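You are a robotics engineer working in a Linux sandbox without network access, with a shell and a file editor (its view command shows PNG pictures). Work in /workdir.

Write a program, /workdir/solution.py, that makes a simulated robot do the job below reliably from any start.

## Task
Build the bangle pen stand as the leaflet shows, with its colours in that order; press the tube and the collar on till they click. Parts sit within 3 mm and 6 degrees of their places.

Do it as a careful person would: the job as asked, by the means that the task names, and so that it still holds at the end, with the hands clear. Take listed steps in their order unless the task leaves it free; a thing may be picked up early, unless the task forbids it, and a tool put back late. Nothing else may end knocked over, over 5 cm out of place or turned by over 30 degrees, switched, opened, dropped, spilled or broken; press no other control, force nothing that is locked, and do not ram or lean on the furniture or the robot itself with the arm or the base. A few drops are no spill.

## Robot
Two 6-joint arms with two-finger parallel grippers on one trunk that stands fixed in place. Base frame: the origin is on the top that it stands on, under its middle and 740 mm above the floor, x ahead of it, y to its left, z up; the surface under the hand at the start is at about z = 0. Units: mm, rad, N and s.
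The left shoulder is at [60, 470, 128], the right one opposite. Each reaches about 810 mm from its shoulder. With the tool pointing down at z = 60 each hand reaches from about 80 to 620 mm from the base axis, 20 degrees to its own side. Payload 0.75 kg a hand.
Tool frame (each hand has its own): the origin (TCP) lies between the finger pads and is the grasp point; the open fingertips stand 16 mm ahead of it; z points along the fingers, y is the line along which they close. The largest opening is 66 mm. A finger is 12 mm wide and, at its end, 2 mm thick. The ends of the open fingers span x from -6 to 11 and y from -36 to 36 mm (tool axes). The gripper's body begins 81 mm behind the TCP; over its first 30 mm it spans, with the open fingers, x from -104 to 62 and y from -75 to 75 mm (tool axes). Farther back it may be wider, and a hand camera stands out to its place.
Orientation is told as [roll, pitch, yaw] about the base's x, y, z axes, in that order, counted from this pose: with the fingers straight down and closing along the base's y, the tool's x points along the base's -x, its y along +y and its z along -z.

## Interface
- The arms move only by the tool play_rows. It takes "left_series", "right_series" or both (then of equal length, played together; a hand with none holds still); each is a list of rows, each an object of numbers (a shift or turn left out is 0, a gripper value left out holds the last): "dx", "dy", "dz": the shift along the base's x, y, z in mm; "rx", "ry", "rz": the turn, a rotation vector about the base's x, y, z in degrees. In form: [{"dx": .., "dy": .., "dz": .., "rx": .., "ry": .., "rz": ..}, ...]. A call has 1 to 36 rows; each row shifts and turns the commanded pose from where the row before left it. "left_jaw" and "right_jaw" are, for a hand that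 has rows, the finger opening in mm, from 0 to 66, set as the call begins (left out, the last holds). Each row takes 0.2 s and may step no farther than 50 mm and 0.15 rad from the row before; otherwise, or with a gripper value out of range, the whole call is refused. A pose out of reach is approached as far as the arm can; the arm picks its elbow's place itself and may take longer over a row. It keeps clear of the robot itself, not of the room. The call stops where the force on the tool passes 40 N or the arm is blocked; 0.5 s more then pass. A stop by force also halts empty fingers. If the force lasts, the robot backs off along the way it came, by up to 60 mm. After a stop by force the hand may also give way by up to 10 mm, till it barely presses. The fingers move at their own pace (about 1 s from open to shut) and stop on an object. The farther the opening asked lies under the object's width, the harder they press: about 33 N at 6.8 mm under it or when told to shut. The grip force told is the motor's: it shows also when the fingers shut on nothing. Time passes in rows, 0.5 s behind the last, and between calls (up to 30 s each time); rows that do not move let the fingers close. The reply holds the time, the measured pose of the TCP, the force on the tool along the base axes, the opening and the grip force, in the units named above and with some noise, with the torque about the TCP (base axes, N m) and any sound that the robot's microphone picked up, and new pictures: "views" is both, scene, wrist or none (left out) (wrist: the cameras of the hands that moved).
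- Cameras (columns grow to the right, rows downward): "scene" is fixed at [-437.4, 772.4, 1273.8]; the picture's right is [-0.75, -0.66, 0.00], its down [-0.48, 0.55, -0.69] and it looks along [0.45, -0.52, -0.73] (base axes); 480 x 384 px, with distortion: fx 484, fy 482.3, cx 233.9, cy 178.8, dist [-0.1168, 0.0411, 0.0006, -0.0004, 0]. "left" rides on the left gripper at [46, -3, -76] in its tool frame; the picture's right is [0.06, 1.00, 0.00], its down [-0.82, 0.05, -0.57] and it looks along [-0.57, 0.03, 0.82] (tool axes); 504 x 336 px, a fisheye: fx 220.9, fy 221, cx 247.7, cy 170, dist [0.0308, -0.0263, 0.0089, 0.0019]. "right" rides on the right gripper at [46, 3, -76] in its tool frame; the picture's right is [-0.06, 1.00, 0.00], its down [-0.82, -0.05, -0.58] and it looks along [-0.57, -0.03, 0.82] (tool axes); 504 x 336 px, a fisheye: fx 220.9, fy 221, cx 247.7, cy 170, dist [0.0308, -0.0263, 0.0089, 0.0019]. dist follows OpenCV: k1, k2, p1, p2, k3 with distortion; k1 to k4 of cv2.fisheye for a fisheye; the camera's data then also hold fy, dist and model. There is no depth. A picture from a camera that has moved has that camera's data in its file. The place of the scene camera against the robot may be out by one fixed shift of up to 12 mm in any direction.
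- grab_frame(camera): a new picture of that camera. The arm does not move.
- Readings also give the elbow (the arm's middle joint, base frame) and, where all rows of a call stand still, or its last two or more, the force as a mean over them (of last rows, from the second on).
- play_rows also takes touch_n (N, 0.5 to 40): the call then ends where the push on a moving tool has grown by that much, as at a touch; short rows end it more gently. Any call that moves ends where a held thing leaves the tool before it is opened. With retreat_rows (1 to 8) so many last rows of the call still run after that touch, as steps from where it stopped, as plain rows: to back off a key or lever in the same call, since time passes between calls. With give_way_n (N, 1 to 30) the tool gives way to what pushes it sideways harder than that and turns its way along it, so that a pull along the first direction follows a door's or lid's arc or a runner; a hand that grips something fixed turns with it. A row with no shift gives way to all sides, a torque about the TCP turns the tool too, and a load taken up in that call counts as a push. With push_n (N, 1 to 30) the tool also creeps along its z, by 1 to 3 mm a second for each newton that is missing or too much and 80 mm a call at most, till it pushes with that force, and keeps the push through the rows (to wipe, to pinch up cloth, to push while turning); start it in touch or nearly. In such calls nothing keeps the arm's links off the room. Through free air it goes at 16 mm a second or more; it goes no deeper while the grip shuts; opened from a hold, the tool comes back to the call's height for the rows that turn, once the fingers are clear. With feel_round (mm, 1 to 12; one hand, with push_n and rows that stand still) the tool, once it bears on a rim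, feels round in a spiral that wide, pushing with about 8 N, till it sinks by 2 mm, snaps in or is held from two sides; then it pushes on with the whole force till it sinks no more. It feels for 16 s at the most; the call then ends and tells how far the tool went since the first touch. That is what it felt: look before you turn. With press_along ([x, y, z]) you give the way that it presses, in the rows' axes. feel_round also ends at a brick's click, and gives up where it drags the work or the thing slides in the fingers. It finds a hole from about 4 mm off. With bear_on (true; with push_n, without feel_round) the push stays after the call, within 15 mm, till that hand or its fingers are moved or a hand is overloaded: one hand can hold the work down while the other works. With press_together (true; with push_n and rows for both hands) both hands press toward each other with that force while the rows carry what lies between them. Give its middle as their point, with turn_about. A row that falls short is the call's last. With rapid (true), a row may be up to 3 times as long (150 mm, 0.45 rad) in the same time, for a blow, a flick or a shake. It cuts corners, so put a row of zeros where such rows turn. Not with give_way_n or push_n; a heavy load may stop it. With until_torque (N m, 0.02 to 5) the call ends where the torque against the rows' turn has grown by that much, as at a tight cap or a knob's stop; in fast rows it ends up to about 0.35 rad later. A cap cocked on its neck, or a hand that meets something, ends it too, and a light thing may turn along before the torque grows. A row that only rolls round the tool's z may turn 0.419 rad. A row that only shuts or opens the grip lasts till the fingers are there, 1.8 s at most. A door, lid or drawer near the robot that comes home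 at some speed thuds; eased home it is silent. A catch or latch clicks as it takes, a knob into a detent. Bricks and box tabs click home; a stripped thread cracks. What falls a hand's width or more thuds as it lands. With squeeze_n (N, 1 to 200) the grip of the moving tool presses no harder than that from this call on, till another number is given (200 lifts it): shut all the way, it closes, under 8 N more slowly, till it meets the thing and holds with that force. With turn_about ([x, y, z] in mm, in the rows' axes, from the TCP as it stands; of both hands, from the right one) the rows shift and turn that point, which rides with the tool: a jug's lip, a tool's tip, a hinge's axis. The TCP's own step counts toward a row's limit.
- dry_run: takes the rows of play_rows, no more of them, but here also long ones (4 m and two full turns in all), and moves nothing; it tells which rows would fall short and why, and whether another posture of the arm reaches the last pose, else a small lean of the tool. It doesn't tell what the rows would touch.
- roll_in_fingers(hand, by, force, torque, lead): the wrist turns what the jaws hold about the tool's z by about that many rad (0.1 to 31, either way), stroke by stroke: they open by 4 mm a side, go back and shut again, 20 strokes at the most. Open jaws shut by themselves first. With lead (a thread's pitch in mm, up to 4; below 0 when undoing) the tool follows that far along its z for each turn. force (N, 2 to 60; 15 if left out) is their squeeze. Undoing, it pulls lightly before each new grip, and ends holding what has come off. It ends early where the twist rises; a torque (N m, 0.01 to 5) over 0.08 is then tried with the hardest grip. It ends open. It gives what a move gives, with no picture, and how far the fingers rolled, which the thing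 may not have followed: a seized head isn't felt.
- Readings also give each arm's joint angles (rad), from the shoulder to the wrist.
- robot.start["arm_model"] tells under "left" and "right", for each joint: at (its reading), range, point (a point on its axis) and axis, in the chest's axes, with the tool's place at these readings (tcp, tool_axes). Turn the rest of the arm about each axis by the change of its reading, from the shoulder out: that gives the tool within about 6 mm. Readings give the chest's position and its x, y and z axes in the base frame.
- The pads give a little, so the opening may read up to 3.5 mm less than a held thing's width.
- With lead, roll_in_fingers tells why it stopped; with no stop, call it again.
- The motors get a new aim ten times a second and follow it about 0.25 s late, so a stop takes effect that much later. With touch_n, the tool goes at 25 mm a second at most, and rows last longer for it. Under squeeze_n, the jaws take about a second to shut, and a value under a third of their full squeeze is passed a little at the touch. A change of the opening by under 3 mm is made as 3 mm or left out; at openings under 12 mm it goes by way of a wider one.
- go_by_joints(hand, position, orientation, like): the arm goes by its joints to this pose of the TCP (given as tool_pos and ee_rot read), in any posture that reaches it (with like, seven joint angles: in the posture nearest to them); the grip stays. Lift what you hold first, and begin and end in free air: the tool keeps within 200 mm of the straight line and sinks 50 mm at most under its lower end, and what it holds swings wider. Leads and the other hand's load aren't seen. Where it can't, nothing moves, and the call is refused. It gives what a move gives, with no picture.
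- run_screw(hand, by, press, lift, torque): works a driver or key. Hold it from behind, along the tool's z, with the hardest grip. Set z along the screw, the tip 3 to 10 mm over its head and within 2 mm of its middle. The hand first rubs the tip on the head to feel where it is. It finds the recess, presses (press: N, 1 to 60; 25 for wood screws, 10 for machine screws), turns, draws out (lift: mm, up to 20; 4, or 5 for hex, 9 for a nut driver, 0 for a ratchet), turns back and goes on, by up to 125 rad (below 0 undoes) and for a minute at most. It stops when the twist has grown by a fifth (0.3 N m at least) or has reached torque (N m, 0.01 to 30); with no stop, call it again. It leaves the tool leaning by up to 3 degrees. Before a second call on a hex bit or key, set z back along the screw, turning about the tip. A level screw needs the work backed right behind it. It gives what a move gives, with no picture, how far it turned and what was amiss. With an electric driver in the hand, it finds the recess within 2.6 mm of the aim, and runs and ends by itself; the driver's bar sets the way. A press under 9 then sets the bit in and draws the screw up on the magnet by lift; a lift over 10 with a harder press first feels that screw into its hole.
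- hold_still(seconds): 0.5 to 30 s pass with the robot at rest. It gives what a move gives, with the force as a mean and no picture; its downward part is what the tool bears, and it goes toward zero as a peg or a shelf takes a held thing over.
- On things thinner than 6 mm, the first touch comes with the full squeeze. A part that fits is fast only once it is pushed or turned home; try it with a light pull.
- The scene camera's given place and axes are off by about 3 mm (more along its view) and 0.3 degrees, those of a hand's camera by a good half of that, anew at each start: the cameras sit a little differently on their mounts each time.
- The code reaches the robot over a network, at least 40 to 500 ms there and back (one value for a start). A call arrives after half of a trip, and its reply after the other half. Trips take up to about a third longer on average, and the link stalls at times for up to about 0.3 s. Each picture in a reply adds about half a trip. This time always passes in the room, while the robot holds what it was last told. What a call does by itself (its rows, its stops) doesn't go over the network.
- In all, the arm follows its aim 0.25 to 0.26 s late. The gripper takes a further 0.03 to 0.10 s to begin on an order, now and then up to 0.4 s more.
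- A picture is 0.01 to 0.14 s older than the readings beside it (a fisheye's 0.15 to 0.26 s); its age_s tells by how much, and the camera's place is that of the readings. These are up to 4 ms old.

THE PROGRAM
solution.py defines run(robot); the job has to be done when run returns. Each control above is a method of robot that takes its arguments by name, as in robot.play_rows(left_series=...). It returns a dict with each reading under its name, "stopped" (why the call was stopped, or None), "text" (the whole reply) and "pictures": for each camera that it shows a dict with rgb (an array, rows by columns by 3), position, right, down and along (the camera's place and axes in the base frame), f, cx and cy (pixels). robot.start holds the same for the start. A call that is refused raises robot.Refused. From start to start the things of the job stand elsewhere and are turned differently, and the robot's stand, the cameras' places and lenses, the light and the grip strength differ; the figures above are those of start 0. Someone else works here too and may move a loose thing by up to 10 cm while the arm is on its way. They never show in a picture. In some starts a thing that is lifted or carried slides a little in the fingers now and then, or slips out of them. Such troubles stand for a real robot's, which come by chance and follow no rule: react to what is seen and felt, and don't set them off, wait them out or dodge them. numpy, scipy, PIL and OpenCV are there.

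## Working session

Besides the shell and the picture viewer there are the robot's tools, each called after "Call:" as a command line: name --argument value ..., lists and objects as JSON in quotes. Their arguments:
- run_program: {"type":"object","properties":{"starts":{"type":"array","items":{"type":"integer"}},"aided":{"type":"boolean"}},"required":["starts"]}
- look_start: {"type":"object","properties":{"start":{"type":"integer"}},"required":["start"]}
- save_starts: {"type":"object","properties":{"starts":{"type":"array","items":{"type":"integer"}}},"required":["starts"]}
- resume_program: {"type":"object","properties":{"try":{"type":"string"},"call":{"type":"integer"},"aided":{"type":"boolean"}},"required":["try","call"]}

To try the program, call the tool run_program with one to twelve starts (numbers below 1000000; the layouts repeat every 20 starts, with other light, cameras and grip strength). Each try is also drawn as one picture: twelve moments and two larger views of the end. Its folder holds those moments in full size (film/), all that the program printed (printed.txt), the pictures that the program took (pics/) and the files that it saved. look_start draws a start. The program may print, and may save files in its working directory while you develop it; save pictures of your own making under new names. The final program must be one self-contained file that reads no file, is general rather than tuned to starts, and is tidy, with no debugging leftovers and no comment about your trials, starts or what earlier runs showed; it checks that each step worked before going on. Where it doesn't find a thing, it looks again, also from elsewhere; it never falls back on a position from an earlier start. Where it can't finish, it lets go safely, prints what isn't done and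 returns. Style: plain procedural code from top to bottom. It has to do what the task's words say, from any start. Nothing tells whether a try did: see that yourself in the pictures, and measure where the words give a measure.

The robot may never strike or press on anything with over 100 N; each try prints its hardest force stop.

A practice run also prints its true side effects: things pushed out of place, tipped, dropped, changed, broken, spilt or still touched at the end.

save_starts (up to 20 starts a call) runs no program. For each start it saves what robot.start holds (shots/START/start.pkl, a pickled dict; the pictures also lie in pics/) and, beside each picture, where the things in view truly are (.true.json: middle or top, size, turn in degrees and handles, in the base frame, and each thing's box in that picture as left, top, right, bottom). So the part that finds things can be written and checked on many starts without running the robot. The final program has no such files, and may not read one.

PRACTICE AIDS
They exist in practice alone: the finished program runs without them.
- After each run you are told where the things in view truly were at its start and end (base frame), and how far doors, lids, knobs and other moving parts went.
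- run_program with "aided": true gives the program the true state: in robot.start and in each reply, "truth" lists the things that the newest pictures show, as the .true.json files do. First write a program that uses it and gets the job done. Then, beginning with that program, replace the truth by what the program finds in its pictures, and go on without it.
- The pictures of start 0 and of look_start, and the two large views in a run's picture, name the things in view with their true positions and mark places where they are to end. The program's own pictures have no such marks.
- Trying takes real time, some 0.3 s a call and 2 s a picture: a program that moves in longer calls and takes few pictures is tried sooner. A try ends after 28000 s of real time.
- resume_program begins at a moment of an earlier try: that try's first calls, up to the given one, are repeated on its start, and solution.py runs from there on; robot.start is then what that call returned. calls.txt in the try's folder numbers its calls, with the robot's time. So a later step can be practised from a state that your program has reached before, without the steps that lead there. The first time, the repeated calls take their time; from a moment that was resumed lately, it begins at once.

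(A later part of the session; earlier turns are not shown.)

View /workdir/m.png

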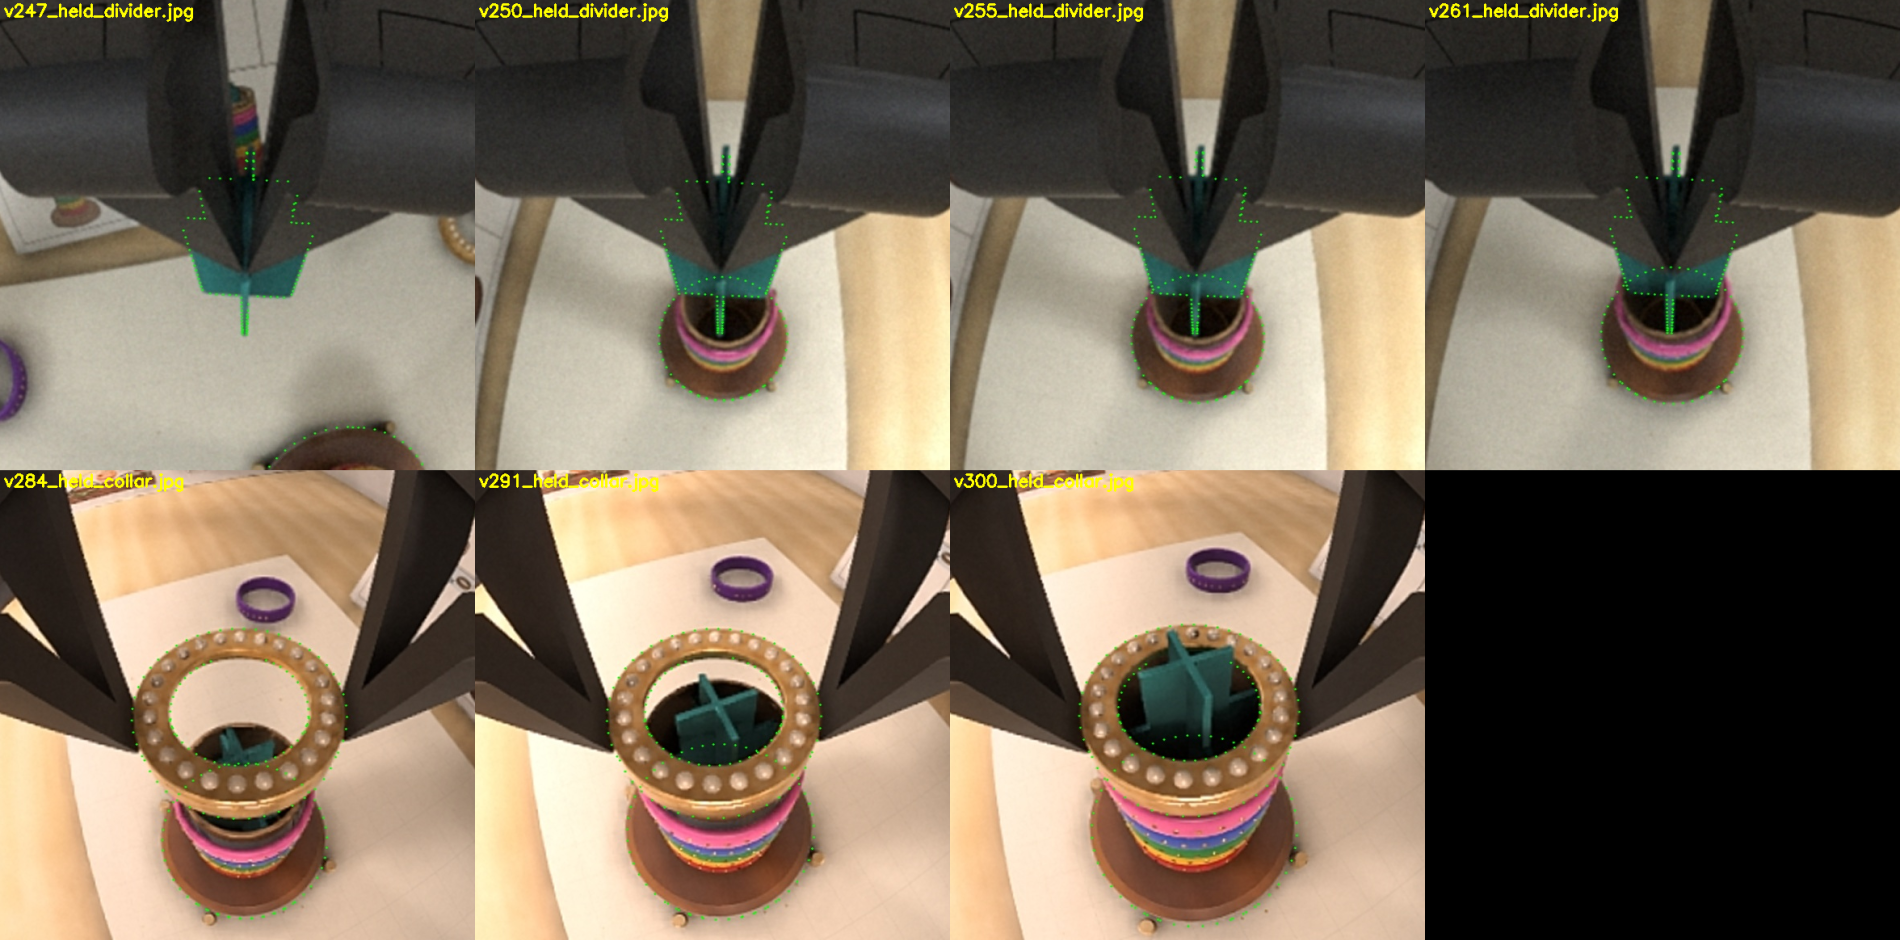

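View /workdir/runs/018_start100/film.png

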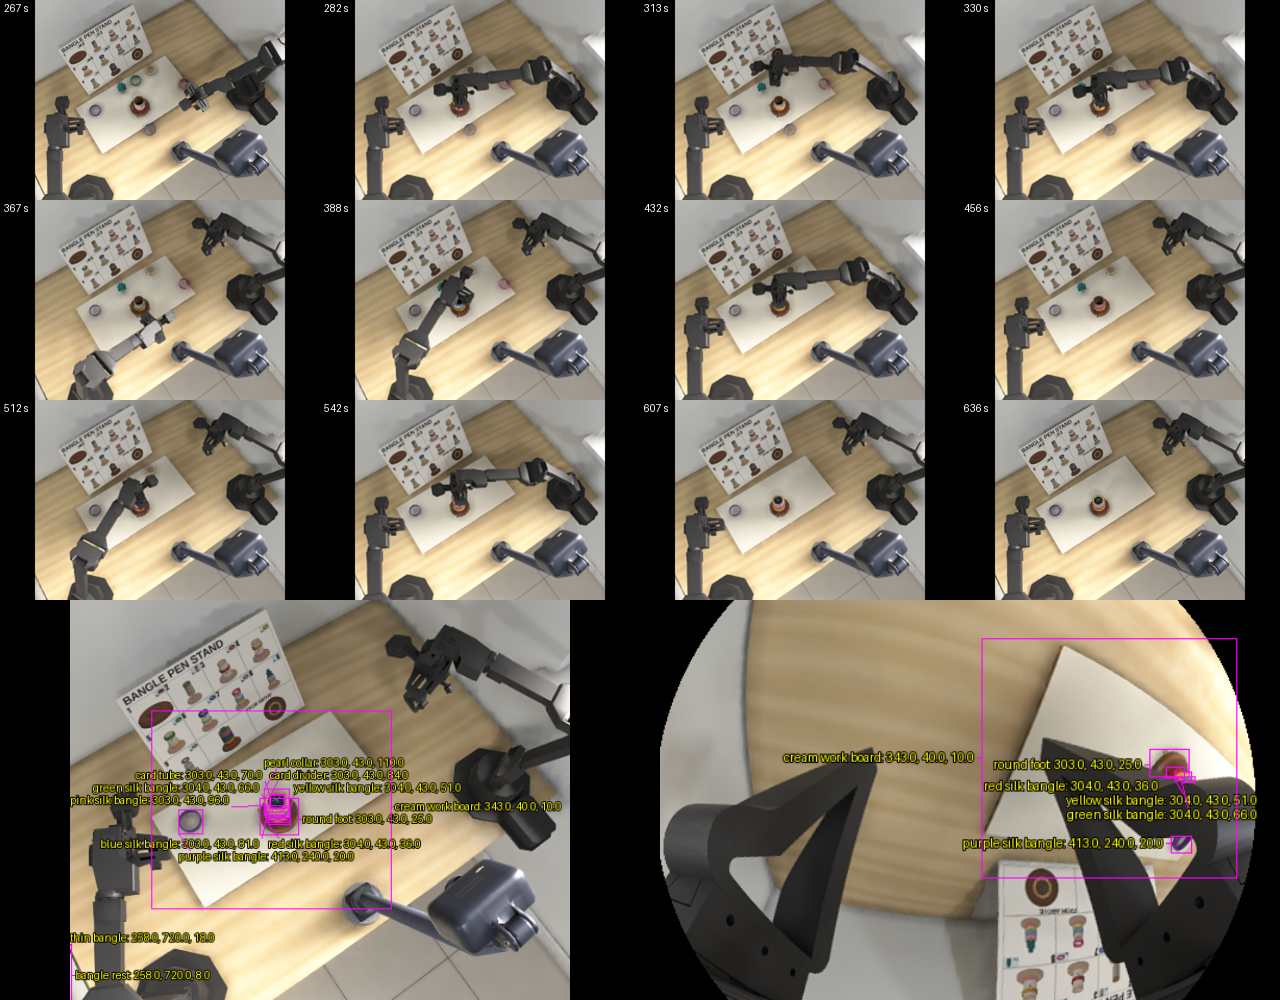

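```bash
cd /workdir && ls && wc -l src/*.py dev/*.py && cat src/p0_head.py src/p1_camera.py src/p2_shapes.py
```

```text
dev
m.png
m2.png
pics
runs
shots
solution.py
src
start0
   127 src/p0_head.py
   109 src/p1_camera.py
   135 src/p2_shapes.py
   266 src/p3_find.py
   167 src/p4_motion.py
   217 src/p5_plan.py
   101 src/p6_steps.py
   144 src/p7_handle.py
    13 src/p8_run.py
    10 dev/a10.py
    21 dev/a13.py
     7 dev/a14.py
    10 dev/a15.py
    15 dev/c1.py
    14 dev/cam0.py
    16 dev/col.py
    44 dev/collect.py
    91 dev/dbg.py
    62 dev/exp2.py
    16 dev/exp3.py
    49 dev/exp4.py
    12 dev/exp5.py
    39 dev/exp6.py
    20 dev/exp7.py
    25 dev/exp8.py
    36 dev/kin.py
    26 dev/lag.py
    41 dev/lib.py
    11 dev/montage.py
    11 dev/plot.py
    29 dev/s1.py
    19 dev/s2.py
     9 dev/s3.py
    24 dev/s4.py
    15 dev/s5.py
    19 dev/s6.py
    13 dev/s7.py
    17 dev/s8.py
    12 dev/sheet.py
    25 dev/sv.py
    43 dev/t1.py
    70 dev/t2.py
    33 dev/t3.py
    17 dev/t4.py
    30 dev/t5.py
    43 dev/t6.py
    69 dev/vis.py
    67 dev/vis2.py
  2409 total
"""Builds the bangle pen stand: tube onto the foot, five bangles, divider, pearl collar.

The hand cameras find the parts. The same pictures calibrate the arms, whose readings are some degrees off.
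All lengths are in mm and all angles in rad. A pose is (position, matrix of axes) in the base frame.
"""
import itertools
from types import SimpleNamespace

import cv2
import numpy as np
from scipy.spatial.transform import Rotation

BANGLES = ['red', 'yellow', 'green', 'blue', 'pink']  # the leaflet's order, from the bottom up
SPARE = 'purple'
SIDES = {'left': 1, 'right': -1}
X, Y, Z = np.eye(3)
DOWN = np.diag([-1., 1, -1])
ORIGIN = np.zeros(3), np.eye(3)
BOARD_TOP = 12
HOVER = 50

# Heights of a part's middle: in its place, where it meets its narrow fit on the way down, and clear above the stand.
SEAT = {'tube': 70., **{name: 35.5 + 15 * k for k, name in enumerate(BANGLES)}, 'divider': 84., 'collar': 110.5}
ENTRY = {'tube': 80., **dict.fromkeys(BANGLES, 119.5), 'divider': 158., 'collar': 117.5}
ABOVE = {'tube': 102., **dict.fromkeys(BANGLES, 141.), 'divider': 177., 'collar': 152.}
TUBE_TOP = 112
# How far above a part's middle the fingertips hold it, and with what force (N). The card tube bears little.
GRIP_DEPTH = {'tube': 22, **dict.fromkeys(BANGLES, -2), 'divider': 33, 'collar': -1}
SQUEEZE = {'tube': 8, **dict.fromkeys(BANGLES, 15), 'divider': 15, 'collar': 15}


class Trouble(Exception):
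    """A step has not worked."""


# ---------------------------------------------------------------- geometry

def rot(vector):
    return cv2.Rodrigues(np.array(vector, float))[0]


def rotvec(matrix):
    return Rotation.from_matrix(matrix).as_rotvec()


def norm(vector):
    return np.linalg.norm(vector, axis=-1)


def unit(vector):
    return vector / (norm(vector)[..., None] + 1e-12)


def angle(a, b):
    return np.arccos(np.clip(unit(a) @ unit(b), -1, 1))


def swing(a, b):
    """The least turn that takes direction a to direction b."""
    axis = np.cross(a, b)
    return rot(unit(axis if norm(axis) > 1e-9 else np.cross(a, [.3, .5, .8])) * angle(a, b))


def compose(a, b):
    return a[0] + a[1] @ b[0], a[1] @ b[1]


def inverse(a):
    return -a[1].T @ a[0], a[1].T


# ---------------------------------------------------------------- arm

JOINT_LOW = np.array([-3.05, -1.81, .04, -3.05, -1.83, -3.05])
JOINT_HIGH = np.array([3.05, 1.22, 3.10, 3.05, 2.19, 3.05])
UPPER_ARM = np.array([59.5, 0, 300])
FOREARM, HAND = 300, 200


def shoulder(side):
    return np.array([60, 470 * SIDES[side], 128.])


def chain(side, q):
    """Tool pose at joint angles q, and a point on and the direction of each joint's axis."""
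    s = -SIDES[side]
    base = rot(Z * s * q[0])
    fore = base @ rot(Y * (q[1] + q[2]))
    rolled = fore @ rot(Z * s * q[3])
    tool = rolled @ rot(Y * q[4]) @ rot(Z * s * q[5])
    top = shoulder(side)
    elbow = top + base @ rot(Y * q[1]) @ UPPER_ARM
    wrist = elbow + FOREARM * fore[:, 2]
    points = np.array([top, top, elbow, wrist, wrist, wrist])
    axes = np.array([s * Z, base[:, 1], base[:, 1], s * fore[:, 2], rolled[:, 1], s * tool[:, 2]])
    return (wrist + HAND * tool[:, 2], tool), points, axes


def forward(side, q):
    return chain(side, q)[0]


def joints_for(side, pose):
    """Joint angles for a tool pose, with the elbow up and the wrist bent forward; None if out of reach."""
    s = -SIDES[side]
    wrist = pose[0] - HAND * pose[1][:, 2] - shoulder(side)
    upper, span = norm(UPPER_ARM), norm(wrist)
    if not 60 < span < upper + FOREARM:
        return None
    heading = np.arctan2(wrist[1], wrist[0])
    slope = np.arctan2(np.hypot(wrist[0], wrist[1]), wrist[2])
    lean = slope - np.arccos((upper ** 2 + span ** 2 - FOREARM ** 2) / (2 * upper * span))
    pitch = slope + np.arccos((FOREARM ** 2 + span ** 2 - upper ** 2) / (2 * FOREARM * span))
    lean -= np.arctan2(UPPER_ARM[0], UPPER_ARM[2])
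    m = (rot(Z * heading) @ rot(Y * pitch)).T @ pose[1]
    return np.array([s * heading, lean, pitch - lean, s * np.arctan2(m[1, 2], m[0, 2]),
                     np.arccos(np.clip(m[2, 2], -1, 1)), s * np.arctan2(m[2, 1], -m[2, 0])])


def read_pose(reply, side):
    turn = Rotation.from_euler('xyz', reply[side + '_ee_rot']).as_matrix()
    return np.array(reply[side + '_tool_pos'], float), turn @ DOWN


def aim(heading, lean=0., roll=0.):
    """Tool axes with the fingers leaning from straight down toward a heading, rolled about themselves."""
    return rot(Z * heading) @ rot(-Y * lean) @ rot(Z * roll) @ DOWN


# ---------------------------------------------------------------- pictures

# Hue, its spread and least saturation.
COLOURS = {'red': (358, 11, .42), 'yellow': (44, 9, .58), 'green': (132, 22, .3), 'blue': (228, 16, .35),
           'pink': (328, 13, .3), 'purple': (276, 18, .3), 'divider': (178, 16, .3), 'collar': (34, 14, .25),
           'foot': (20, 14, .3), 'tube': (30, 12, .3)}
# What a finger hides from its camera, and three of its edges; y counts from the finger's pad.
FINGER_OUTLINE = np.array([(12, 60, -75), (22, 30, -56), (25, 28, -43), (7, 36, -16), (6.5, 1, 18), (5.5, -1.2, 18),
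                           (-6, -1.2, 18), (-31, 5, -49), (-31, 5, -56), (-16, 4, -66), (-16, 4, -85)])
FINGER_EDGES = np.array([[(14.44, 14.91, -14), (8.33, 2.19, 16)], [(5.38, 0, 16), (-4, 0, 16)],
                         [(-1.35, -.05, 16), (-21.8, 5.67, -40)]])


def project(lens, points):
    """Pixels of points given in the frame of a fisheye camera."""
    k = lens['dist']
    radius = np.hypot(points[..., 0], points[..., 1]) + 1e-9
    t = np.minimum(np.arctan2(radius, points[..., 2]), 1.5)
    s = t * t
    scale = t * (1 + s * (k[0] + s * (k[1] + s * (k[2] + s * k[3])))) / radius
    return np.stack([lens['cx'] + lens['f'] * scale * points[..., 0],
                     lens['cy'] + lens['fy'] * scale * points[..., 1]], -1)


def pixels(pic, points):
    return project(pic['lens'], (points - pic['pose'][0]) @ pic['pose'][1])


def sample(image, uv):
    flat = uv.reshape(-1, uv.shape[-2], 2).astype(np.float32)
    values = cv2.remap(image, flat[..., 0], flat[..., 1], cv2.INTER_LINEAR, borderValue=0)
    return values.reshape(uv.shape[:-1] + image.shape[2:])


def ramp(value, low, high):
    return np.clip((value - low) / (high - low), 0, 1).astype(np.float32)


def read_picture(w, side, reply):
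    """A hand camera's picture, with the joint angles, the camera's mount and the pixels that show the scene."""
    raw = reply['pictures'][side]
    tool = read_pose(reply, side)
    u, _, v = np.linalg.svd(np.array([raw['right'], raw['down'], raw['along']]).T)
    pic = {'side': side, 'lens': {key: raw[key] for key in ('f', 'fy', 'cx', 'cy', 'dist')},
           'mount': compose(inverse(tool), (np.array(raw['position'], float), u @ v)),
           'q': joints_for(side, tool), 'opening': reply[side + '_width'], 'rgb': raw['rgb'].astype(np.float32)}
    rows, cols = raw['rgb'].shape[:2]
    free = np.zeros((rows, cols), np.float32)
    cv2.circle(free, (int(raw['cx']), int(raw['cy'])), 242, 1, -1)
    free[:2] = free[-14:] = free[:, :2] = free[:, -2:] = 0
    outline = np.linspace(FINGER_OUTLINE[:-1], FINGER_OUTLINE[1:], 8, axis=1).reshape(-1, 3)
    for sign in (1, -1):
        points = (outline + Y * pic['opening'] / 2) * [1, sign, 1]
        uv = project(pic['lens'], (points - pic['mount'][0] - w.arms[side].camera_shift) @ pic['mount'][1])
        border = cols / 2 + sign * cols
        polygon = np.vstack([uv, (uv[-1, 0], 2 * rows), (border, 2 * rows), (border, uv[0, 1])])
        cv2.fillPoly(free, [polygon.round().astype(np.int32)], 0)
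    high, low = pic['rgb'].max(2), pic['rgb'].min(2)
    pale = pic['rgb'][(free > 0) & (high - low < .27 * high) & (high > 90) & (high < 250)]
    white = np.median(pale / pale.mean(1, keepdims=True), 0) if len(pale) > 300 else np.ones(3, np.float32)
    hue, saturation, value = cv2.split(cv2.cvtColor(cv2.GaussianBlur(pic['rgb'] / white, (0, 0), .6), cv2.COLOR_RGB2HSV))
    pic['hue'], pic['saturation'] = (hue / 2).round().astype(np.uint8), saturation * ramp(value, 15, 30)
    pic['free'], pic['maps'], pic['sightings'] = free, {}, []
    pic['pose'] = camera_pose(w, pic)
    return pic


def darkness(rgb):
    return -np.log(rgb.mean(2) + 10)


def colour_map(pic, name):
    """How much each pixel has the colour of a part, from 0 to 1."""
    if name == 'mouth':
        return darkness(pic['rgb'])
    if name not in pic['maps']:
        hue, spread, least = COLOURS[name]
        away = ((2 * np.arange(256, dtype=np.float32) - hue + 180) % 360 - 180) / spread
        likeness = np.exp(-.5 * np.minimum(away ** 4, 30))
        pic['maps'][name] = cv2.LUT(pic['hue'], likeness) * ramp(pic['saturation'], least - .1, least + .1)
    return pic['maps'][name]


def edge_pixels(lens, points, tangents, outward):
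    """Pixels of edge points (camera frame) and the edge's outward normals in the picture."""
    uv = project(lens, points)
    normals = unit(project(lens, points + .1 * tangents) - uv)[:, ::-1] * [1, -1]
    return uv, normals * np.sign(((project(lens, points + .1 * outward) - uv) * normals).sum(1))[:, None]


def seek_edges(rgb, free, inner, uv, normals, reach, floor):
    """Seeks along each normal for a sharp edge with the map `inner` on its inner side.

    Gives the offset, a score, and whether the place is in view. An edge without that colour scores up to `floor`.
    """
    steps = np.arange(-reach - 2.5, reach + 2.6, .5)
    lines = uv[:, None] + steps[None, :, None] * normals[:, None]
    profile, clear, colour = sample(rgb, lines), sample(free, lines) > .99, sample(inner, lines)
    slope = norm(profile[:, 2:] - profile[:, :-2])
    peaks = (slope[:, 4:-4] >= slope[:, 3:-5]) & (slope[:, 4:-4] > slope[:, 5:-3])
    agrees = np.maximum(np.maximum(colour[:, 2:-8], colour[:, 3:-7]) - colour[:, 10:], np.reshape(floor, (-1, 1)))
    score = ramp(slope[:, 4:-4], 2, 22) * peaks * agrees * clear[:, :-10] * clear[:, 10:]
    score = score * np.exp(-.5 * (steps[5:-5] / reach) ** 2)
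    i, k = np.arange(len(uv)), score.argmax(1)
    a, b, c = slope[i, k + 3], slope[i, k + 4], slope[i, k + 5]
    offset = steps[k + 5] + np.clip(.25 * (a - c) / np.minimum(a - 2 * b + c, -1e-6), -.5, .5)
    return offset, score[i, k], clear[:, len(steps) // 2 - 4] & clear[:, len(steps) // 2 + 4]


# ---------------------------------------------------------------- shapes of the parts, and their fit to pictures

def circle(radius, height, count=48):
    a = (np.arange(count) + .5) * 2 * np.pi / count
    return np.c_[radius * np.cos(a), radius * np.sin(a), np.full(count, height)], np.c_[-np.sin(a), np.cos(a), 0 * a]


def turned_shape(profile, rims=None, barrel=None, marks=()):
    """A solid of revolution with a profile of (radius, height) points.

    `rims` are the corners that make its outline, `barrel` is a plain side (radius, from, to) and
    `marks` are circles (radius, height, way) where the part's colour ends toward that way along the axis.
    """
    profile = np.array(profile, float)
    grid = np.zeros((1800, 600), np.uint8)
    cv2.fillPoly(grid, [np.round((profile + [0, 60]) * 160).astype(np.int32)], 1, shift=4)

    def inside(points):
        radius = np.minimum(np.hypot(points[..., 0], points[..., 1]) * 10 + .5, 599).astype(int)
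        return grid[np.clip(points[..., 2] * 10 + 600.5, 0, 1799).astype(int), radius] > 0

    circles = [circle(*corner) for corner in (profile if rims is None else rims)]
    sections = np.stack([circle(*corner, 24)[0] for corner in profile], 1)
    return {'points': np.vstack([c[0] for c in circles]), 'tangents': np.vstack([c[1] for c in circles]),
            'inside': inside, 'size': norm(profile).max(), 'barrel': barrel, 'marks': marks,
            'pieces': np.hstack([sections, np.roll(sections, 1, 0)])}


def divider_shape():
    """A cross of four vanes that are narrower at the top."""
    corners = np.array([(2, -46), (21.5, -46), (21.5, 24), (13.5, 24), (13.5, 46), (2, 46)])
    points, tangents = [], []
    for a, b in zip(corners, corners[1:]):
        for r, z in np.linspace(a, b, int(norm(b - a) / 6) + 4)[1:-1]:
            for quarter, face in itertools.product(range(4), (1, -1)):
                turn = rot(Z * quarter * np.pi / 2)
                points.append(turn @ [r, face, z])
                tangents.append(turn @ unit(np.array([b[0] - a[0], 0, b[1] - a[1]])))

    def inside(p):
        x, y, z = abs(p[..., 0]), abs(p[..., 1]), p[..., 2]
        return (np.minimum(x, y) < 1) & (abs(z) < 46) & (np.maximum(x, y) < np.where(z < 24, 21.5, 13.5))

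    vane = np.array([(r, face, z) for r, z in corners for face in (1, -1)])
    return {'points': np.array(points), 'tangents': np.array(tangents), 'inside': inside, 'size': 52,
            'barrel': None, 'marks': (), 'pieces': np.array([vane @ rot(Z * k * np.pi / 2) for k in range(4)])}


FOOT_RIMS = [(50, -12.7), (50, -2.3), (46.3, 2.3)]
SHAPES = dict.fromkeys(BANGLES + [SPARE], turned_shape([(26, -6.6), (28.9, -6.6), (28.9, 6.6), (26, 6.6)]))
SHAPES['collar'] = turned_shape([(24.5, -5.5), (29.3, -5.5), (29.3, 3.5), (28.6, 4.2), (19.1, 4.2), (19.1, 1.3), (24.5, 1.3)],
                                rims=[(29.3, -5.5), (29.3, 3.5), (19.1, 4.2), (19.1, 1.3)])
SHAPES['foot'] = turned_shape([(0, -13)] + FOOT_RIMS + [(22, 2.5), (22, 11), (20, 13), (0, 13)], rims=FOOT_RIMS)
SHAPES['tube'] = turned_shape([(22.5, -42), (24.5, -42), (24.5, 42), (22.5, 42)], rims=[(24.5, -42), (24.5, 42)],
                              barrel=(24.5, -38, 30), marks=[(24.5, 34, -1), (24.5, -42, 1)])
SHAPES['mouth'] = turned_shape([(0, -.5), (22.8, -.5), (22.8, .5), (0, .5)], rims=[(22.8, .4), (22.8, -.4)])
SHAPES['divider'] = divider_shape()


def outline(shape, eye):
    """Edges seen from `eye` (in the part's frame): points, tangents, outward directions, least colour scores."""
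    points, tangents = shape['points'], shape['tangents']
    floors = np.full(len(points), .15 if shape['barrel'] is None else .6)
    if shape['barrel'] is not None and np.hypot(*eye[:2]) > shape['barrel'][0] + 1:
        radius, low, high = shape['barrel']
        for sign in (1, -1):
            a = np.arctan2(eye[1], eye[0]) + sign * np.arccos(radius / np.hypot(*eye[:2]))
            line = np.linspace(low, high, 16)[:, None] * Z + [radius * np.cos(a), radius * np.sin(a), 0]
            points, tangents = np.vstack([points, line]), np.vstack([tangents, np.tile(Z, (16, 1))])
            floors = np.r_[floors, np.ones(16)]
    sight = unit(points - eye)
    outward = unit(np.cross(sight, tangents))
    steps = np.arange(-shape['size'], shape['size'], .7) - (points * sight).sum(1)[:, None]
    rays = points[:, None] + steps[..., None] * sight[:, None]
    hits = [shape['inside'](rays + sign * .35 * outward[:, None]).any(1) for sign in (1, -1)]
    keep = hits[0] != hits[1]
    edges = [(points[keep], tangents[keep], np.where(hits[0][:, None], -outward, outward)[keep], floors[keep])]
    for radius, height, way in shape['marks']:
        points, tangents = circle(radius, height)
        keep = (unit(eye - points) * points * [1, 1, 0]).sum(1) > .2 * radius
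        if not (keep[:, None] & (norm(points[:, None] - edges[0][0]) < .01)).any():
            edges.append((points[keep], tangents[keep], np.tile(Z * way, (keep.sum(), 1)), np.full(keep.sum(), .15)))
    return [np.concatenate(column) for column in zip(*edges)]


def fit_part(pics, name, pose, slack, reaches=(5, 3, 2), shape=None):
    """Fits a part's outline to the edges in some pictures, starting at `pose`.

    `slack` is how far the pose may be off: three shifts and three turns, along the base's axes.
    Gives the pose, the share of the outline that is in view, and the share of that which lies on edges.
    """
    position, axes = pose
    bias, weights = 0., 1 / np.r_[slack, .3] ** 2
    for reach in reaches:
        found, total, in_view = [], 1, 0
        for pic in pics:
            local = compose(inverse(pic['pose']), (position, axes))
            points, tangents, outward, floors = outline(shape or SHAPES[name], inverse(local)[0])
            total += len(points)
            if len(points) and local[0][2] > .2 * norm(local[0]):
                uv, normals = edge_pixels(pic['lens'], points @ local[1].T + local[0], tangents @ local[1].T,
                                          outward @ local[1].T)
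                offset, score, seen = seek_edges(pic['rgb'], pic['free'], colour_map(pic, name), uv, normals, reach, floors)
                in_view += seen.sum()
                k = seen & (score > .08)
                found.append((pic, points[k], (uv + offset[:, None] * normals)[k], normals[k], np.minimum(2 * score[k], 1)))
        if sum(len(item[1]) for item in found) < 14:
            return SimpleNamespace(pose=pose, view=in_view / total, match=0., count=0)
        trust = np.concatenate([item[4] for item in found])
        for _ in range(4):
            misses, slopes = [], []
            for pic, points, uv, normals, _ in found:
                arms = points @ axes.T
                along = (pixels(pic, arms + position + np.r_[[[0, 0, 0]], np.eye(3) / 100][:, None]) * normals).sum(2)
                misses.append(along[0] - (uv * normals).sum(1) + bias)
                slope = (along[1:] - along[0]).T * 100
                slopes.append(np.c_[slope, np.cross(arms, slope), np.ones(len(arms))])
            miss, slope = np.concatenate(misses), np.vstack(slopes)
            weighted = slope.T * 4 * trust / (1 + (4 * miss / reach) ** 2)
            away = np.r_[position - pose[0], rotvec(axes @ pose[1].T), bias]
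            change = -np.linalg.solve(weighted @ slope + np.diag(weights), weighted @ miss + weights * away)
            position, axes, bias = position + change[:3], rot(change[3:6]) @ axes, bias + change[6]
    count = (trust * (abs(miss) < .8)).sum()
    return SimpleNamespace(pose=(position, axes), view=in_view / total, match=count / max(in_view, 1), count=count)


def hidden(pic, parts):
    """A picture without the pixels that some parts (pairs of name and pose) cover."""
    covered = np.zeros(pic['free'].shape, np.uint8)
    for name, (position, axes) in parts:
        for uv in pixels(pic, SHAPES[name]['pieces'] @ axes.T + position):
            cv2.fillConvexPoly(covered, cv2.convexHull(uv.round().astype(np.int32)), 1)
    return dict(pic, free=pic['free'] * (1 - cv2.dilate(covered, np.ones((3, 3)))), plan=[None])
```

```bash
cd /workdir && cat src/p3_find.py src/p4_motion.py
```

```text
# ---------------------------------------------------------------- finding the parts

CELL = 2.5
GRID = np.stack(np.meshgrid(np.arange(-20, 600., CELL), np.arange(-440, 441., CELL), [0.], indexing='ij'), -1)[:, :, 0]
ROUND_PARTS = ['foot'] + BANGLES + [SPARE, 'collar']
# Height of a part's middle when it lies on the board.
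REST = dict(dict.fromkeys(BANGLES + [SPARE], 19.5), foot=25., collar=17.5, tube=36.5, divider=58.)


def in_view(pic, point):
    return sample(pic['free'], pixels(pic, point + 15 * np.r_[np.eye(3), -np.eye(3)][None])).mean() > .6


def plan_view(pics, name, height):
    """A part's colour on a level plane, as a mean over the pictures, and where they show that plane."""
    colour = count = 0
    for pic in pics:
        key = (height, *pic['pose'][0])
        if pic.get('plan', [None])[0] != key:
            uv = pixels(pic, GRID + Z * height).astype(np.float32)
            near = norm(GRID - pic['pose'][0]) < 1.8 * pic['pose'][0][2] + 60
            pic['plan'] = key, uv, sample(pic['free'], uv) * near
        _, uv, free = pic['plan']
        colour, count = colour + sample(colour_map(pic, name), uv) * free, count + free
    return colour / np.maximum(count, 1), np.minimum(count, 1)


def window(size):
    """Coordinates of the cells of a square mask that reaches `size` from its middle."""
    cells = int(size / CELL)
    return np.mgrid[-cells:cells + 1, -cells:cells + 1] * CELL


def mean_under(view, mask):
    """The mean colour under a mask at each place of a plan view, and the share of the mask that is in view."""
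    mask = (mask / mask.sum()).astype(np.float32)
    colour, free = (cv2.filter2D(image, -1, mask, borderType=cv2.BORDER_CONSTANT) for image in view)
    return colour / np.maximum(free, .05), free


def peaks(score, count, least):
    """The best cells of a score over the grid, at least 2 cm apart."""
    score, cells = score.copy(), []
    while len(cells) < count and score.max() > least:
        i, k = np.unravel_index(score.argmax(), score.shape)
        cells.append((i, k))
        score[max(i - 8, 0):i + 9, max(k - 8, 0):k + 9] = 0
        least = max(least, .5 * score.max())
    return cells


def best_fit(pics, name, guesses, slack, least=.45):
    """Fits each guess to the nearest pictures that show it, and gives the best fit or None."""
    fits = []
    for guess in guesses:
        shown = sorted((pic for pic in pics if in_view(pic, guess[0])), key=lambda pic: norm(pic['pose'][0] - guess[0]))
        fit = fit_part(shown[:4], name, guess, slack, (7, 4, 2))
        if fit.view > .45 and fit.match > least:
            fits.append(fit)
    return max(fits, key=lambda fit: fit.match, default=None)


def round_places(pics, name, count, height=18):
    """Where the pictures show a ring (or, for the foot, a disc) of a part's colour."""
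    hole, inner, outer, beyond = {'foot': (0, 25, 44, 57), 'collar': (13, 20, 28, 36)}.get(name, (17, 24, 31, 38))
    radius = np.hypot(*window(beyond + 8))
    view = plan_view(pics, name, height)
    if (view[0] > .3).sum() < 30:
        return []
    score, free = mean_under(view, (radius > inner) & (radius < outer))
    around = mean_under(view, (radius < hole) * 4. + (radius > beyond) * (radius < beyond + 8))[0]
    return [GRID[cell] + Z * height for cell in peaks((score - around) * (free > .5), count, .12)]


def find_round(w, pics, name):
    """A bangle, the collar or the foot, lying flat or tilted where no other round part is."""
    taken = [pose[0] for other, pose in w.parts.items() if other != name and other in ('foot', 'yellow', 'collar')]
    places = [place for place in round_places(pics, name, 5)
              if name not in ('yellow', 'collar') or all(norm(place - other) > 30 for other in taken)]
    fit = best_fit(pics, name, [(place, np.eye(3)) for place in places[:3]], [10, 10, 10, .1, .1, .01], .3)
    return fit and refit_round(pics, name, fit.pose[0])


def refit_round(pics, name, place):
    """The best fit near a place. A part is taken to lie flat unless a tilt fits clearly better."""
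    flat = best_fit(pics, name, [(place, np.eye(3))], [6, 6, 6, .005, .005, .005])
    if name == 'foot' or (flat and flat.match > .85):
        return flat
    guesses = [(place, rot(.28 * axis)) for axis in (X, -X, Y, -Y, 0 * Z)]
    tilted = best_fit(pics, name, guesses, [6, 6, 6, .2, .2, .01])
    if tilted and (not flat or (tilted.match > flat.match + .04 and angle(tilted.pose[1][:, 2], Z) > .07)):
        return tilted
    return flat


def lying(heading):
    """Axes of a part that lies with its top toward a heading."""
    return rot(Z * heading) @ rot(Y * np.pi / 2)


def find_tube(pics):
    """The lying tube: a brown band at the end of a pale barrel."""
    view = plan_view(pics, 'tube', 58)
    x, y = window(72)
    headings, scores = np.radians(np.arange(0, 360, 12)), []
    for heading in headings:
        along, across = x * np.cos(heading) + y * np.sin(heading), abs(y * np.cos(heading) - x * np.sin(heading))
        band, free = mean_under(view, (abs(along) < 4) & (across < 13))
        barrel = [mean_under(view, (along > low) & (along < high) & (across < 15))[0] for low, high in ((-18, -7), (-68, -18))]
        scores.append((band - np.maximum(*barrel)) * (free > .7))
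    scores, guesses = np.array(scores), []
    for cell in peaks(scores.max(0), 8, .2):
        axes = lying(headings[scores[:, cell[0], cell[1]].argmax()])
        guesses.append((GRID[cell] + Z * REST['tube'] - 37.5 * axes[:, 2], axes))
    fit = best_fit(pics, 'tube', guesses, [10, 10, 2, .03, .03, .2], .3)
    return fit and refit_tube(pics, fit.pose)


def refit_tube(pics, pose):
    """The best fit near a pose, trying the band at either end."""
    guesses = [(pose[0] + pose[1] @ [0, aside, back], rot(Z * turn) @ pose[1])
               for aside in (0, -6, 6) for back, turn in ((0, 0), (-8, np.pi))]
    return best_fit(pics, 'tube', guesses, [6, 6, 2, .03, .03, .15])


def find_divider(pics):
    """The standing divider: its colour at several heights over one place."""
    disc = np.hypot(*window(6)) < 6
    score = np.mean([mean_under(plan_view(pics, 'divider', height), disc)[0] for height in (20, 55, 95)], 0)
    guesses = [(GRID[cell] + Z * REST['divider'], rot(Z * yaw))
               for cell in peaks(score, 2, .5) for yaw in np.radians([0, 22, 45, 67])]
    return best_fit(pics, 'divider', guesses, [10, 10, 2, .02, .02, .3])


def seek(w, pics, name):
    """Seeks a part anywhere in some pictures."""
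    return find_tube(pics) if name == 'tube' else find_divider(pics) if name == 'divider' else find_round(w, pics, name)


def find(w, pics, name):
    fit = seek(w, pics, name)
    if fit:
        note_part(w, name, fit.pose)
    return fit


def note_part(w, name, pose):
    """Notes a part's pose. A round part that has been moved becomes a new landmark."""
    w.parts[name] = pose
    if name in ROUND_PARTS and (name not in w.mark_of or norm(w.marks[w.mark_of[name]].place - pose[0]) > 6):
        w.mark_of[name] = len(w.marks)
        w.marks.append(SimpleNamespace(name=name, place=pose[0]))


# ---------------------------------------------------------------- calibration

ERROR_SIZES = np.array([.017, .009, .007, .05, .035, .05, 1.5, 1.5, 1.5, 7, 4, 2, .003, .003, .003])


def calibrate_camera(w, side):
    """Finds how far the camera sits off its stated place, from the edges of the open fingers."""
    pics = [pic for pic in w.pics if pic['side'] == side]
    pic, shift = pics[-1], np.zeros(3)
    rgb = np.percentile([p['rgb'] for p in pics], 70, 0).astype(np.float32)
    dark = darkness(rgb)
    points = np.linspace(FINGER_EDGES[:, 0], FINGER_EDGES[:, 1], 20, axis=1)[:, 3:-2].reshape(-1, 3) + Y * pic['opening'] / 2
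    tangents = np.repeat(unit(FINGER_EDGES[:, 1] - FINGER_EDGES[:, 0]), 15, 0)
    outward = np.repeat([X, -Y, -Y], 15, 0)
    points, tangents, outward = (np.vstack([v, v * [1, -1, 1]]) @ pic['mount'][1] for v in (points, tangents, outward))
    for reach in (12, 6, 3, 2):
        local = points - (pic['mount'][0] + shift) @ pic['mount'][1]
        uv, normals = edge_pixels(pic['lens'], local, tangents, outward)
        offset, score, _ = seek_edges(rgb, np.ones_like(dark), dark, uv, normals, reach, 0)
        slope = np.array([((project(pic['lens'], local - row / 100) - uv) * normals).sum(1) * 100 for row in pic['mount'][1]]).T
        change = np.zeros(3)
        for _ in range(5):
            weighted = slope.T * 4 * score / (1 + (4 * (slope @ change - offset) / reach) ** 2)
            change = np.linalg.solve(weighted @ slope + np.eye(3) / 4, weighted @ offset - shift / 4)
        shift = shift + change
    w.arms[side].camera_shift = shift


def on_board(w, position, margin):
    return (abs(position[:2] - w.parts['foot'][0][:2] - [40, 0]) < np.array([140, 280]) - margin).all()


def calibrate(w, rounds):
    """Adjusts both arms' errors and the landmarks' places until all sightings agree.

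    A landmark is a round part at one place. `rounds` are the scales at which sightings count as wrong.
    """
    sides = list(w.arms)
    for scale in rounds:
        size = 30 + 3 * len(w.marks)
        weights = np.r_[np.tile(1 / ERROR_SIZES ** 2, 2), np.full(size - 30, 1e-6)]
        pull = np.r_[-weights[:30] * np.concatenate([w.arms[side].errors for side in sides]), np.zeros(size - 30)]
        for k, mark in enumerate(w.marks):
            miss = REST[mark.name] - mark.place[2]
            if mark.name == 'foot' or on_board(w, mark.place, 5):
                weights[32 + 3 * k] = 16 / (1 + (miss / (.6 * scale)) ** 2) ** (1 if mark.name == 'foot' else 2)
                pull[32 + 3 * k] = weights[32 + 3 * k] * miss
        normal = np.diag(weights)
        for pic in w.pics:
            eye, axes = pic['pose'] = camera_pose(w, pic)
            arm = w.arms[pic['side']]
            tool, points, directions = chain(pic['side'], pic['q'] + arm.errors[:6])
            for k, seen in pic['sightings']:
                place = w.marks[k].place
                local, ray, distance = (place - eye) @ axes, unit(seen), norm(seen)
                slope = axes.T @ np.c_[-np.cross(directions, place - points).T, -tool[1], -np.eye(3)]
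                slope = np.c_[slope, np.cross(local, np.eye(3)).T, axes.T]
                along = np.outer(ray, ray)
                whiten = along / (.5 + distance ** 2 / 15000) + (np.eye(3) - along) / (.3 + .001 * distance)
                miss, slope = whiten @ (seen - local), whiten @ slope
                trust = 1 / (1 + miss @ miss / (3 * scale) ** 2) ** 2
                columns = np.r_[15 * sides.index(pic['side']) + np.arange(15), 30 + 3 * k + np.arange(3)]
                normal[np.ix_(columns, columns)] += trust * slope.T @ slope
                pull[columns] += trust * slope.T @ miss
        change = np.linalg.solve(normal, pull)
        for i, side in enumerate(sides):
            w.arms[side].errors += change[15 * i:15 * i + 15]
        for k, mark in enumerate(w.marks):
            mark.place = mark.place + change[30 + 3 * k:33 + 3 * k]
    for pic in w.pics:
        pic['pose'] = camera_pose(w, pic)
    for name, k in w.mark_of.items():
        w.parts[name] = w.marks[k].place, w.parts[name][1]


def add_sightings(w, pic):
    """Measures the landmarks that a picture shows at their places, and gives their names."""
    pic['sightings'] = []
    for name, k in w.mark_of.items():
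        pose = w.parts[name]
        distance = norm(pose[0] - pic['pose'][0])
        if distance < 450 and in_view(pic, pose[0]):
            fit = fit_part([pic], name, pose, [4, 4, 4, .005, .005, .005], (6, 3, 2))
            if fit.view > .55 and fit.match > .55 and norm(fit.pose[0] - pose[0]) < 4 + distance / 40:
                pic['sightings'].append((k, compose(inverse(pic['pose']), fit.pose)[0]))
    return [w.marks[k].name for k, _ in pic['sightings']]


def first_calibration(w):
    """Calibrates from pictures whose places are still centimetres off, each taken by itself."""
    for name in ('foot', 'red', 'green', 'blue', 'pink', SPARE):
        fits = [(pic, best_fit([pic], name, [(place, np.eye(3)) for place in round_places([pic], name, 2)],
                               [25, 25, 25, .1, .1, .01], .55)) for pic in w.pics]
        fits = [(pic, fit.pose) for pic, fit in fits if fit and abs(fit.pose[0][2]) < 70]
        if fits:
            places = np.array([pose[0] for _, pose in fits])
            near = norm(places[:, None] - places) < 50
            note_part(w, name, (np.median(places[near[near.sum(1).argmax()]], 0), np.eye(3)))
            for pic, pose in fits:
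                pic['sightings'].append((w.mark_of[name], compose(inverse(pic['pose']), pose)[0]))
    if 'foot' not in w.parts:
        raise Trouble('the foot is not to be seen')
    calibrate(w, [30, 30, 15, 8, 4, 2])
    w.marks, w.mark_of, w.parts = [], {}, {}
    for name in ROUND_PARTS:
        find(w, w.pics, name)
    for _ in range(2):
        for pic in w.pics:
            add_sightings(w, pic)
        calibrate(w, [3, 1.5, 1, 1])


# ---------------------------------------------------------------- motion

STIFFNESS = np.array([150, 360, 190, 50, 50, 10]) * 1000.  # N mm per rad


def lag(q, heading):
    """How far the joints come to rest from their command: friction holds them back, and two of them sag."""
    reach = (rot(Y * q[1]) @ UPPER_ARM)[0] + FOREARM * np.sin(q[1] + q[2])
    friction = np.array([2, .034 * reach, 9, 2, 2.5, 2])
    return (np.array([0, .034 * reach + 1, 14, 0, 0, 0]) - heading * friction) / 1000


def new_arm(side, start):
    """An arm's state: its commanded pose, and its errors (joint zeros, tool shift, base shift, camera turn)."""
    q = joints_for(side, read_pose(start, side))
    return SimpleNamespace(q=q, command=forward(side, q - lag(q, 0)), offset=np.zeros(6), heading=np.zeros(6),
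                           errors=np.zeros(15), camera_shift=np.zeros(3), opening=start[side + '_width'])


def true_pose(w, side, q=None):
    """Where the tool really is at these joint readings."""
    errors = w.arms[side].errors
    position, axes = forward(side, (w.arms[side].q if q is None else q) + errors[:6])
    return position + axes @ errors[6:9] + errors[9:12], axes


def true_joints(w, side, pose):
    """The joint readings at which the tool really is at this pose, or None."""
    errors = w.arms[side].errors
    q = joints_for(side, (pose[0] - pose[1] @ errors[6:9] - errors[9:12], pose[1]))
    return None if q is None else q - errors[:6]


def camera_pose(w, pic):
    arm = w.arms[pic['side']]
    mount = pic['mount'][0] + arm.camera_shift, pic['mount'][1] @ rot(arm.errors[12:])
    return compose(true_pose(w, pic['side'], pic['q']), mount)


def take_reply(w, reply):
    w.reply = reply
    w.sounds += [line for line in reply['text'].splitlines() if line.startswith('heard')]
    for side, arm in w.arms.items():
        q = joints_for(side, read_pose(reply, side))
        if q is not None:
            arm.heading = np.where(abs(q - arm.q) > .0025, np.sign(q - arm.q), arm.heading)
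            arm.q = q
        arm.opening = reply[side + '_width']


def play(w, side, path, rest=0, jaw=None, step=35, **options):
    """Plays commanded poses as rows, with `rest` still rows at the end. Tells why it stopped, if it did."""
    arm, rows = w.arms[side], []
    for position, axes in path:
        shift, turn = position - arm.command[0], rotvec(axes @ arm.command[1].T)
        count = int(max(norm(shift) / step, norm(turn) / .14)) + 1
        values = np.r_[shift, np.degrees(turn)] / count
        rows += [dict(zip(('dx', 'dy', 'dz', 'rx', 'ry', 'rz'), values.tolist()))] * count
        arm.command = position, axes
    rows += [{}] * rest
    views = options.pop('views', 'none')
    if jaw is not None:
        options[side + '_jaw'] = float(jaw)
    for first in range(0, len(rows), 36):
        options.update({side + '_series': rows[first:first + 36], 'views': views if first + 36 >= len(rows) else 'none'})
        take_reply(w, w.robot.play_rows(**options))
        if w.reply['stopped']:
            arm.command = read_pose(w.reply, side)
            break
    return w.reply['stopped']


def joint_path(start, end, size=.07):
    return np.linspace(start, end, int(abs(end - start).max() / size) + 2)[1:]


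def follow(w, side, path, **options):
    """Takes the joint readings along a path, leading each joint by its friction and sag."""
    arm = w.arms[side]
    commands, last, heading = [], arm.q, arm.heading
    for q in path:
        heading = np.where(abs(q - last) > .001, np.sign(q - last), heading)
        commands.append(q - lag(q, heading) - arm.offset)
        last = q
    before = arm.q
    stopped = play(w, side, [forward(side, q) for q in commands], **options)
    if not stopped:
        arm.offset += .4 * np.clip(arm.q - path[-1], -.015, .015) * (abs(arm.q - before) > .01)
    return stopped


def straight(w, side, pose, **options):
    """Moves the tool in a straight line to a true pose."""
    position, axes = true_pose(w, side)
    turn = rotvec(pose[1] @ axes.T)
    shares = np.linspace(0, 1, int(max(norm(pose[0] - position) / 12, norm(turn) / .08)) + 2)[1:]
    path = [true_joints(w, side, (position + t * (pose[0] - position), rot(t * turn) @ axes)) for t in shares]
    if any(q is None for q in path):
        raise Trouble('a place is out of reach')
    return follow(w, side, path, **options)


def nudge(w, side, pose, point):
    """A short move, counted from the last command, that takes a point of the tool to where `pose` would put it."""
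    arm, axes = w.arms[side], true_pose(w, side)[1]
    q, command = true_joints(w, side, (pose[0] + (pose[1] - axes) @ point, axes)), joints_for(side, arm.command)
    if q is None or command is None:
        raise Trouble('a place is out of reach')
    heading = np.where(abs(q - arm.q) > .0007, np.sign(q - arm.q), arm.heading)
    lead = (lag(q, arm.heading) - lag(q, heading)) * [.7, .7, .7, 0, .5, 0]
    stopped = play(w, side, [forward(side, command + q - arm.q + lead)], step=2.5)
    arm.heading = heading
    return stopped


def miss(w, side, pose, point):
    """How far a point of the tool is from where `pose` would put it."""
    position, axes = true_pose(w, side)
    return position - pose[0] + (axes - pose[1]) @ point


def backed(pose, way, distance):
    return pose[0] - distance * way, pose[1]


def glide(w, side, pose, point=16 * Z, way=-Z, size=5):
    """Closes in on a pose along a way, in short moves that correct the drift. Gives how far short of it the tool stays."""
    stalled, corrections = 0, 0
    off = miss(w, side, pose, point)
    while stalled < 9 and corrections < 3 and (off @ way < -1.5 or norm(np.cross(off, way)) > 1.3):
        left = -off @ way
        step = size if left > size + 1.5 else max(left, 0)
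        stopped = nudge(w, side, backed(pose, way, left - step), point)
        off = miss(w, side, pose, point)
        advance = left + off @ way
        stalled = 9 if stopped else 0 if advance > .6 * step else stalled + step - advance
        corrections += step < 1.5
    return -off @ way


def set_jaw(w, side, opening, **options):
    """Opens or shuts the fingers with the arm at rest, and gives the opening that they come to."""
    play(w, side, [], rest=2 + int(abs(w.arms[side].opening - opening) / 14), jaw=opening, **options)
    return w.arms[side].opening


def look(w, side):
    play(w, side, [], rest=1, views='wrist')
    w.pics.append(read_picture(w, side, w.reply))
    return w.pics[-1]


def raised(pose, height):
    return pose[0] + Z * height, pose[1]


def press(w, side, pose, force, point=(0, 0, 16), **options):
    """Aims at a true pose, and beyond it by just the joints' give under a downward force at a point of the tool."""
    arm, q = w.arms[side], true_joints(w, side, pose)
    if q is None:
        raise Trouble('a place is out of reach')
    (position, axes), points, directions = chain(side, q + arm.errors[:6])
    torque = np.cross(directions, position + axes @ point - points) @ (-force * Z)
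    command = q + torque / STIFFNESS - lag(q, np.sign(torque) * (abs(torque) > 300)) - arm.offset
    return play(w, side, [forward(side, command)], step=4, rest=1, **options)
```

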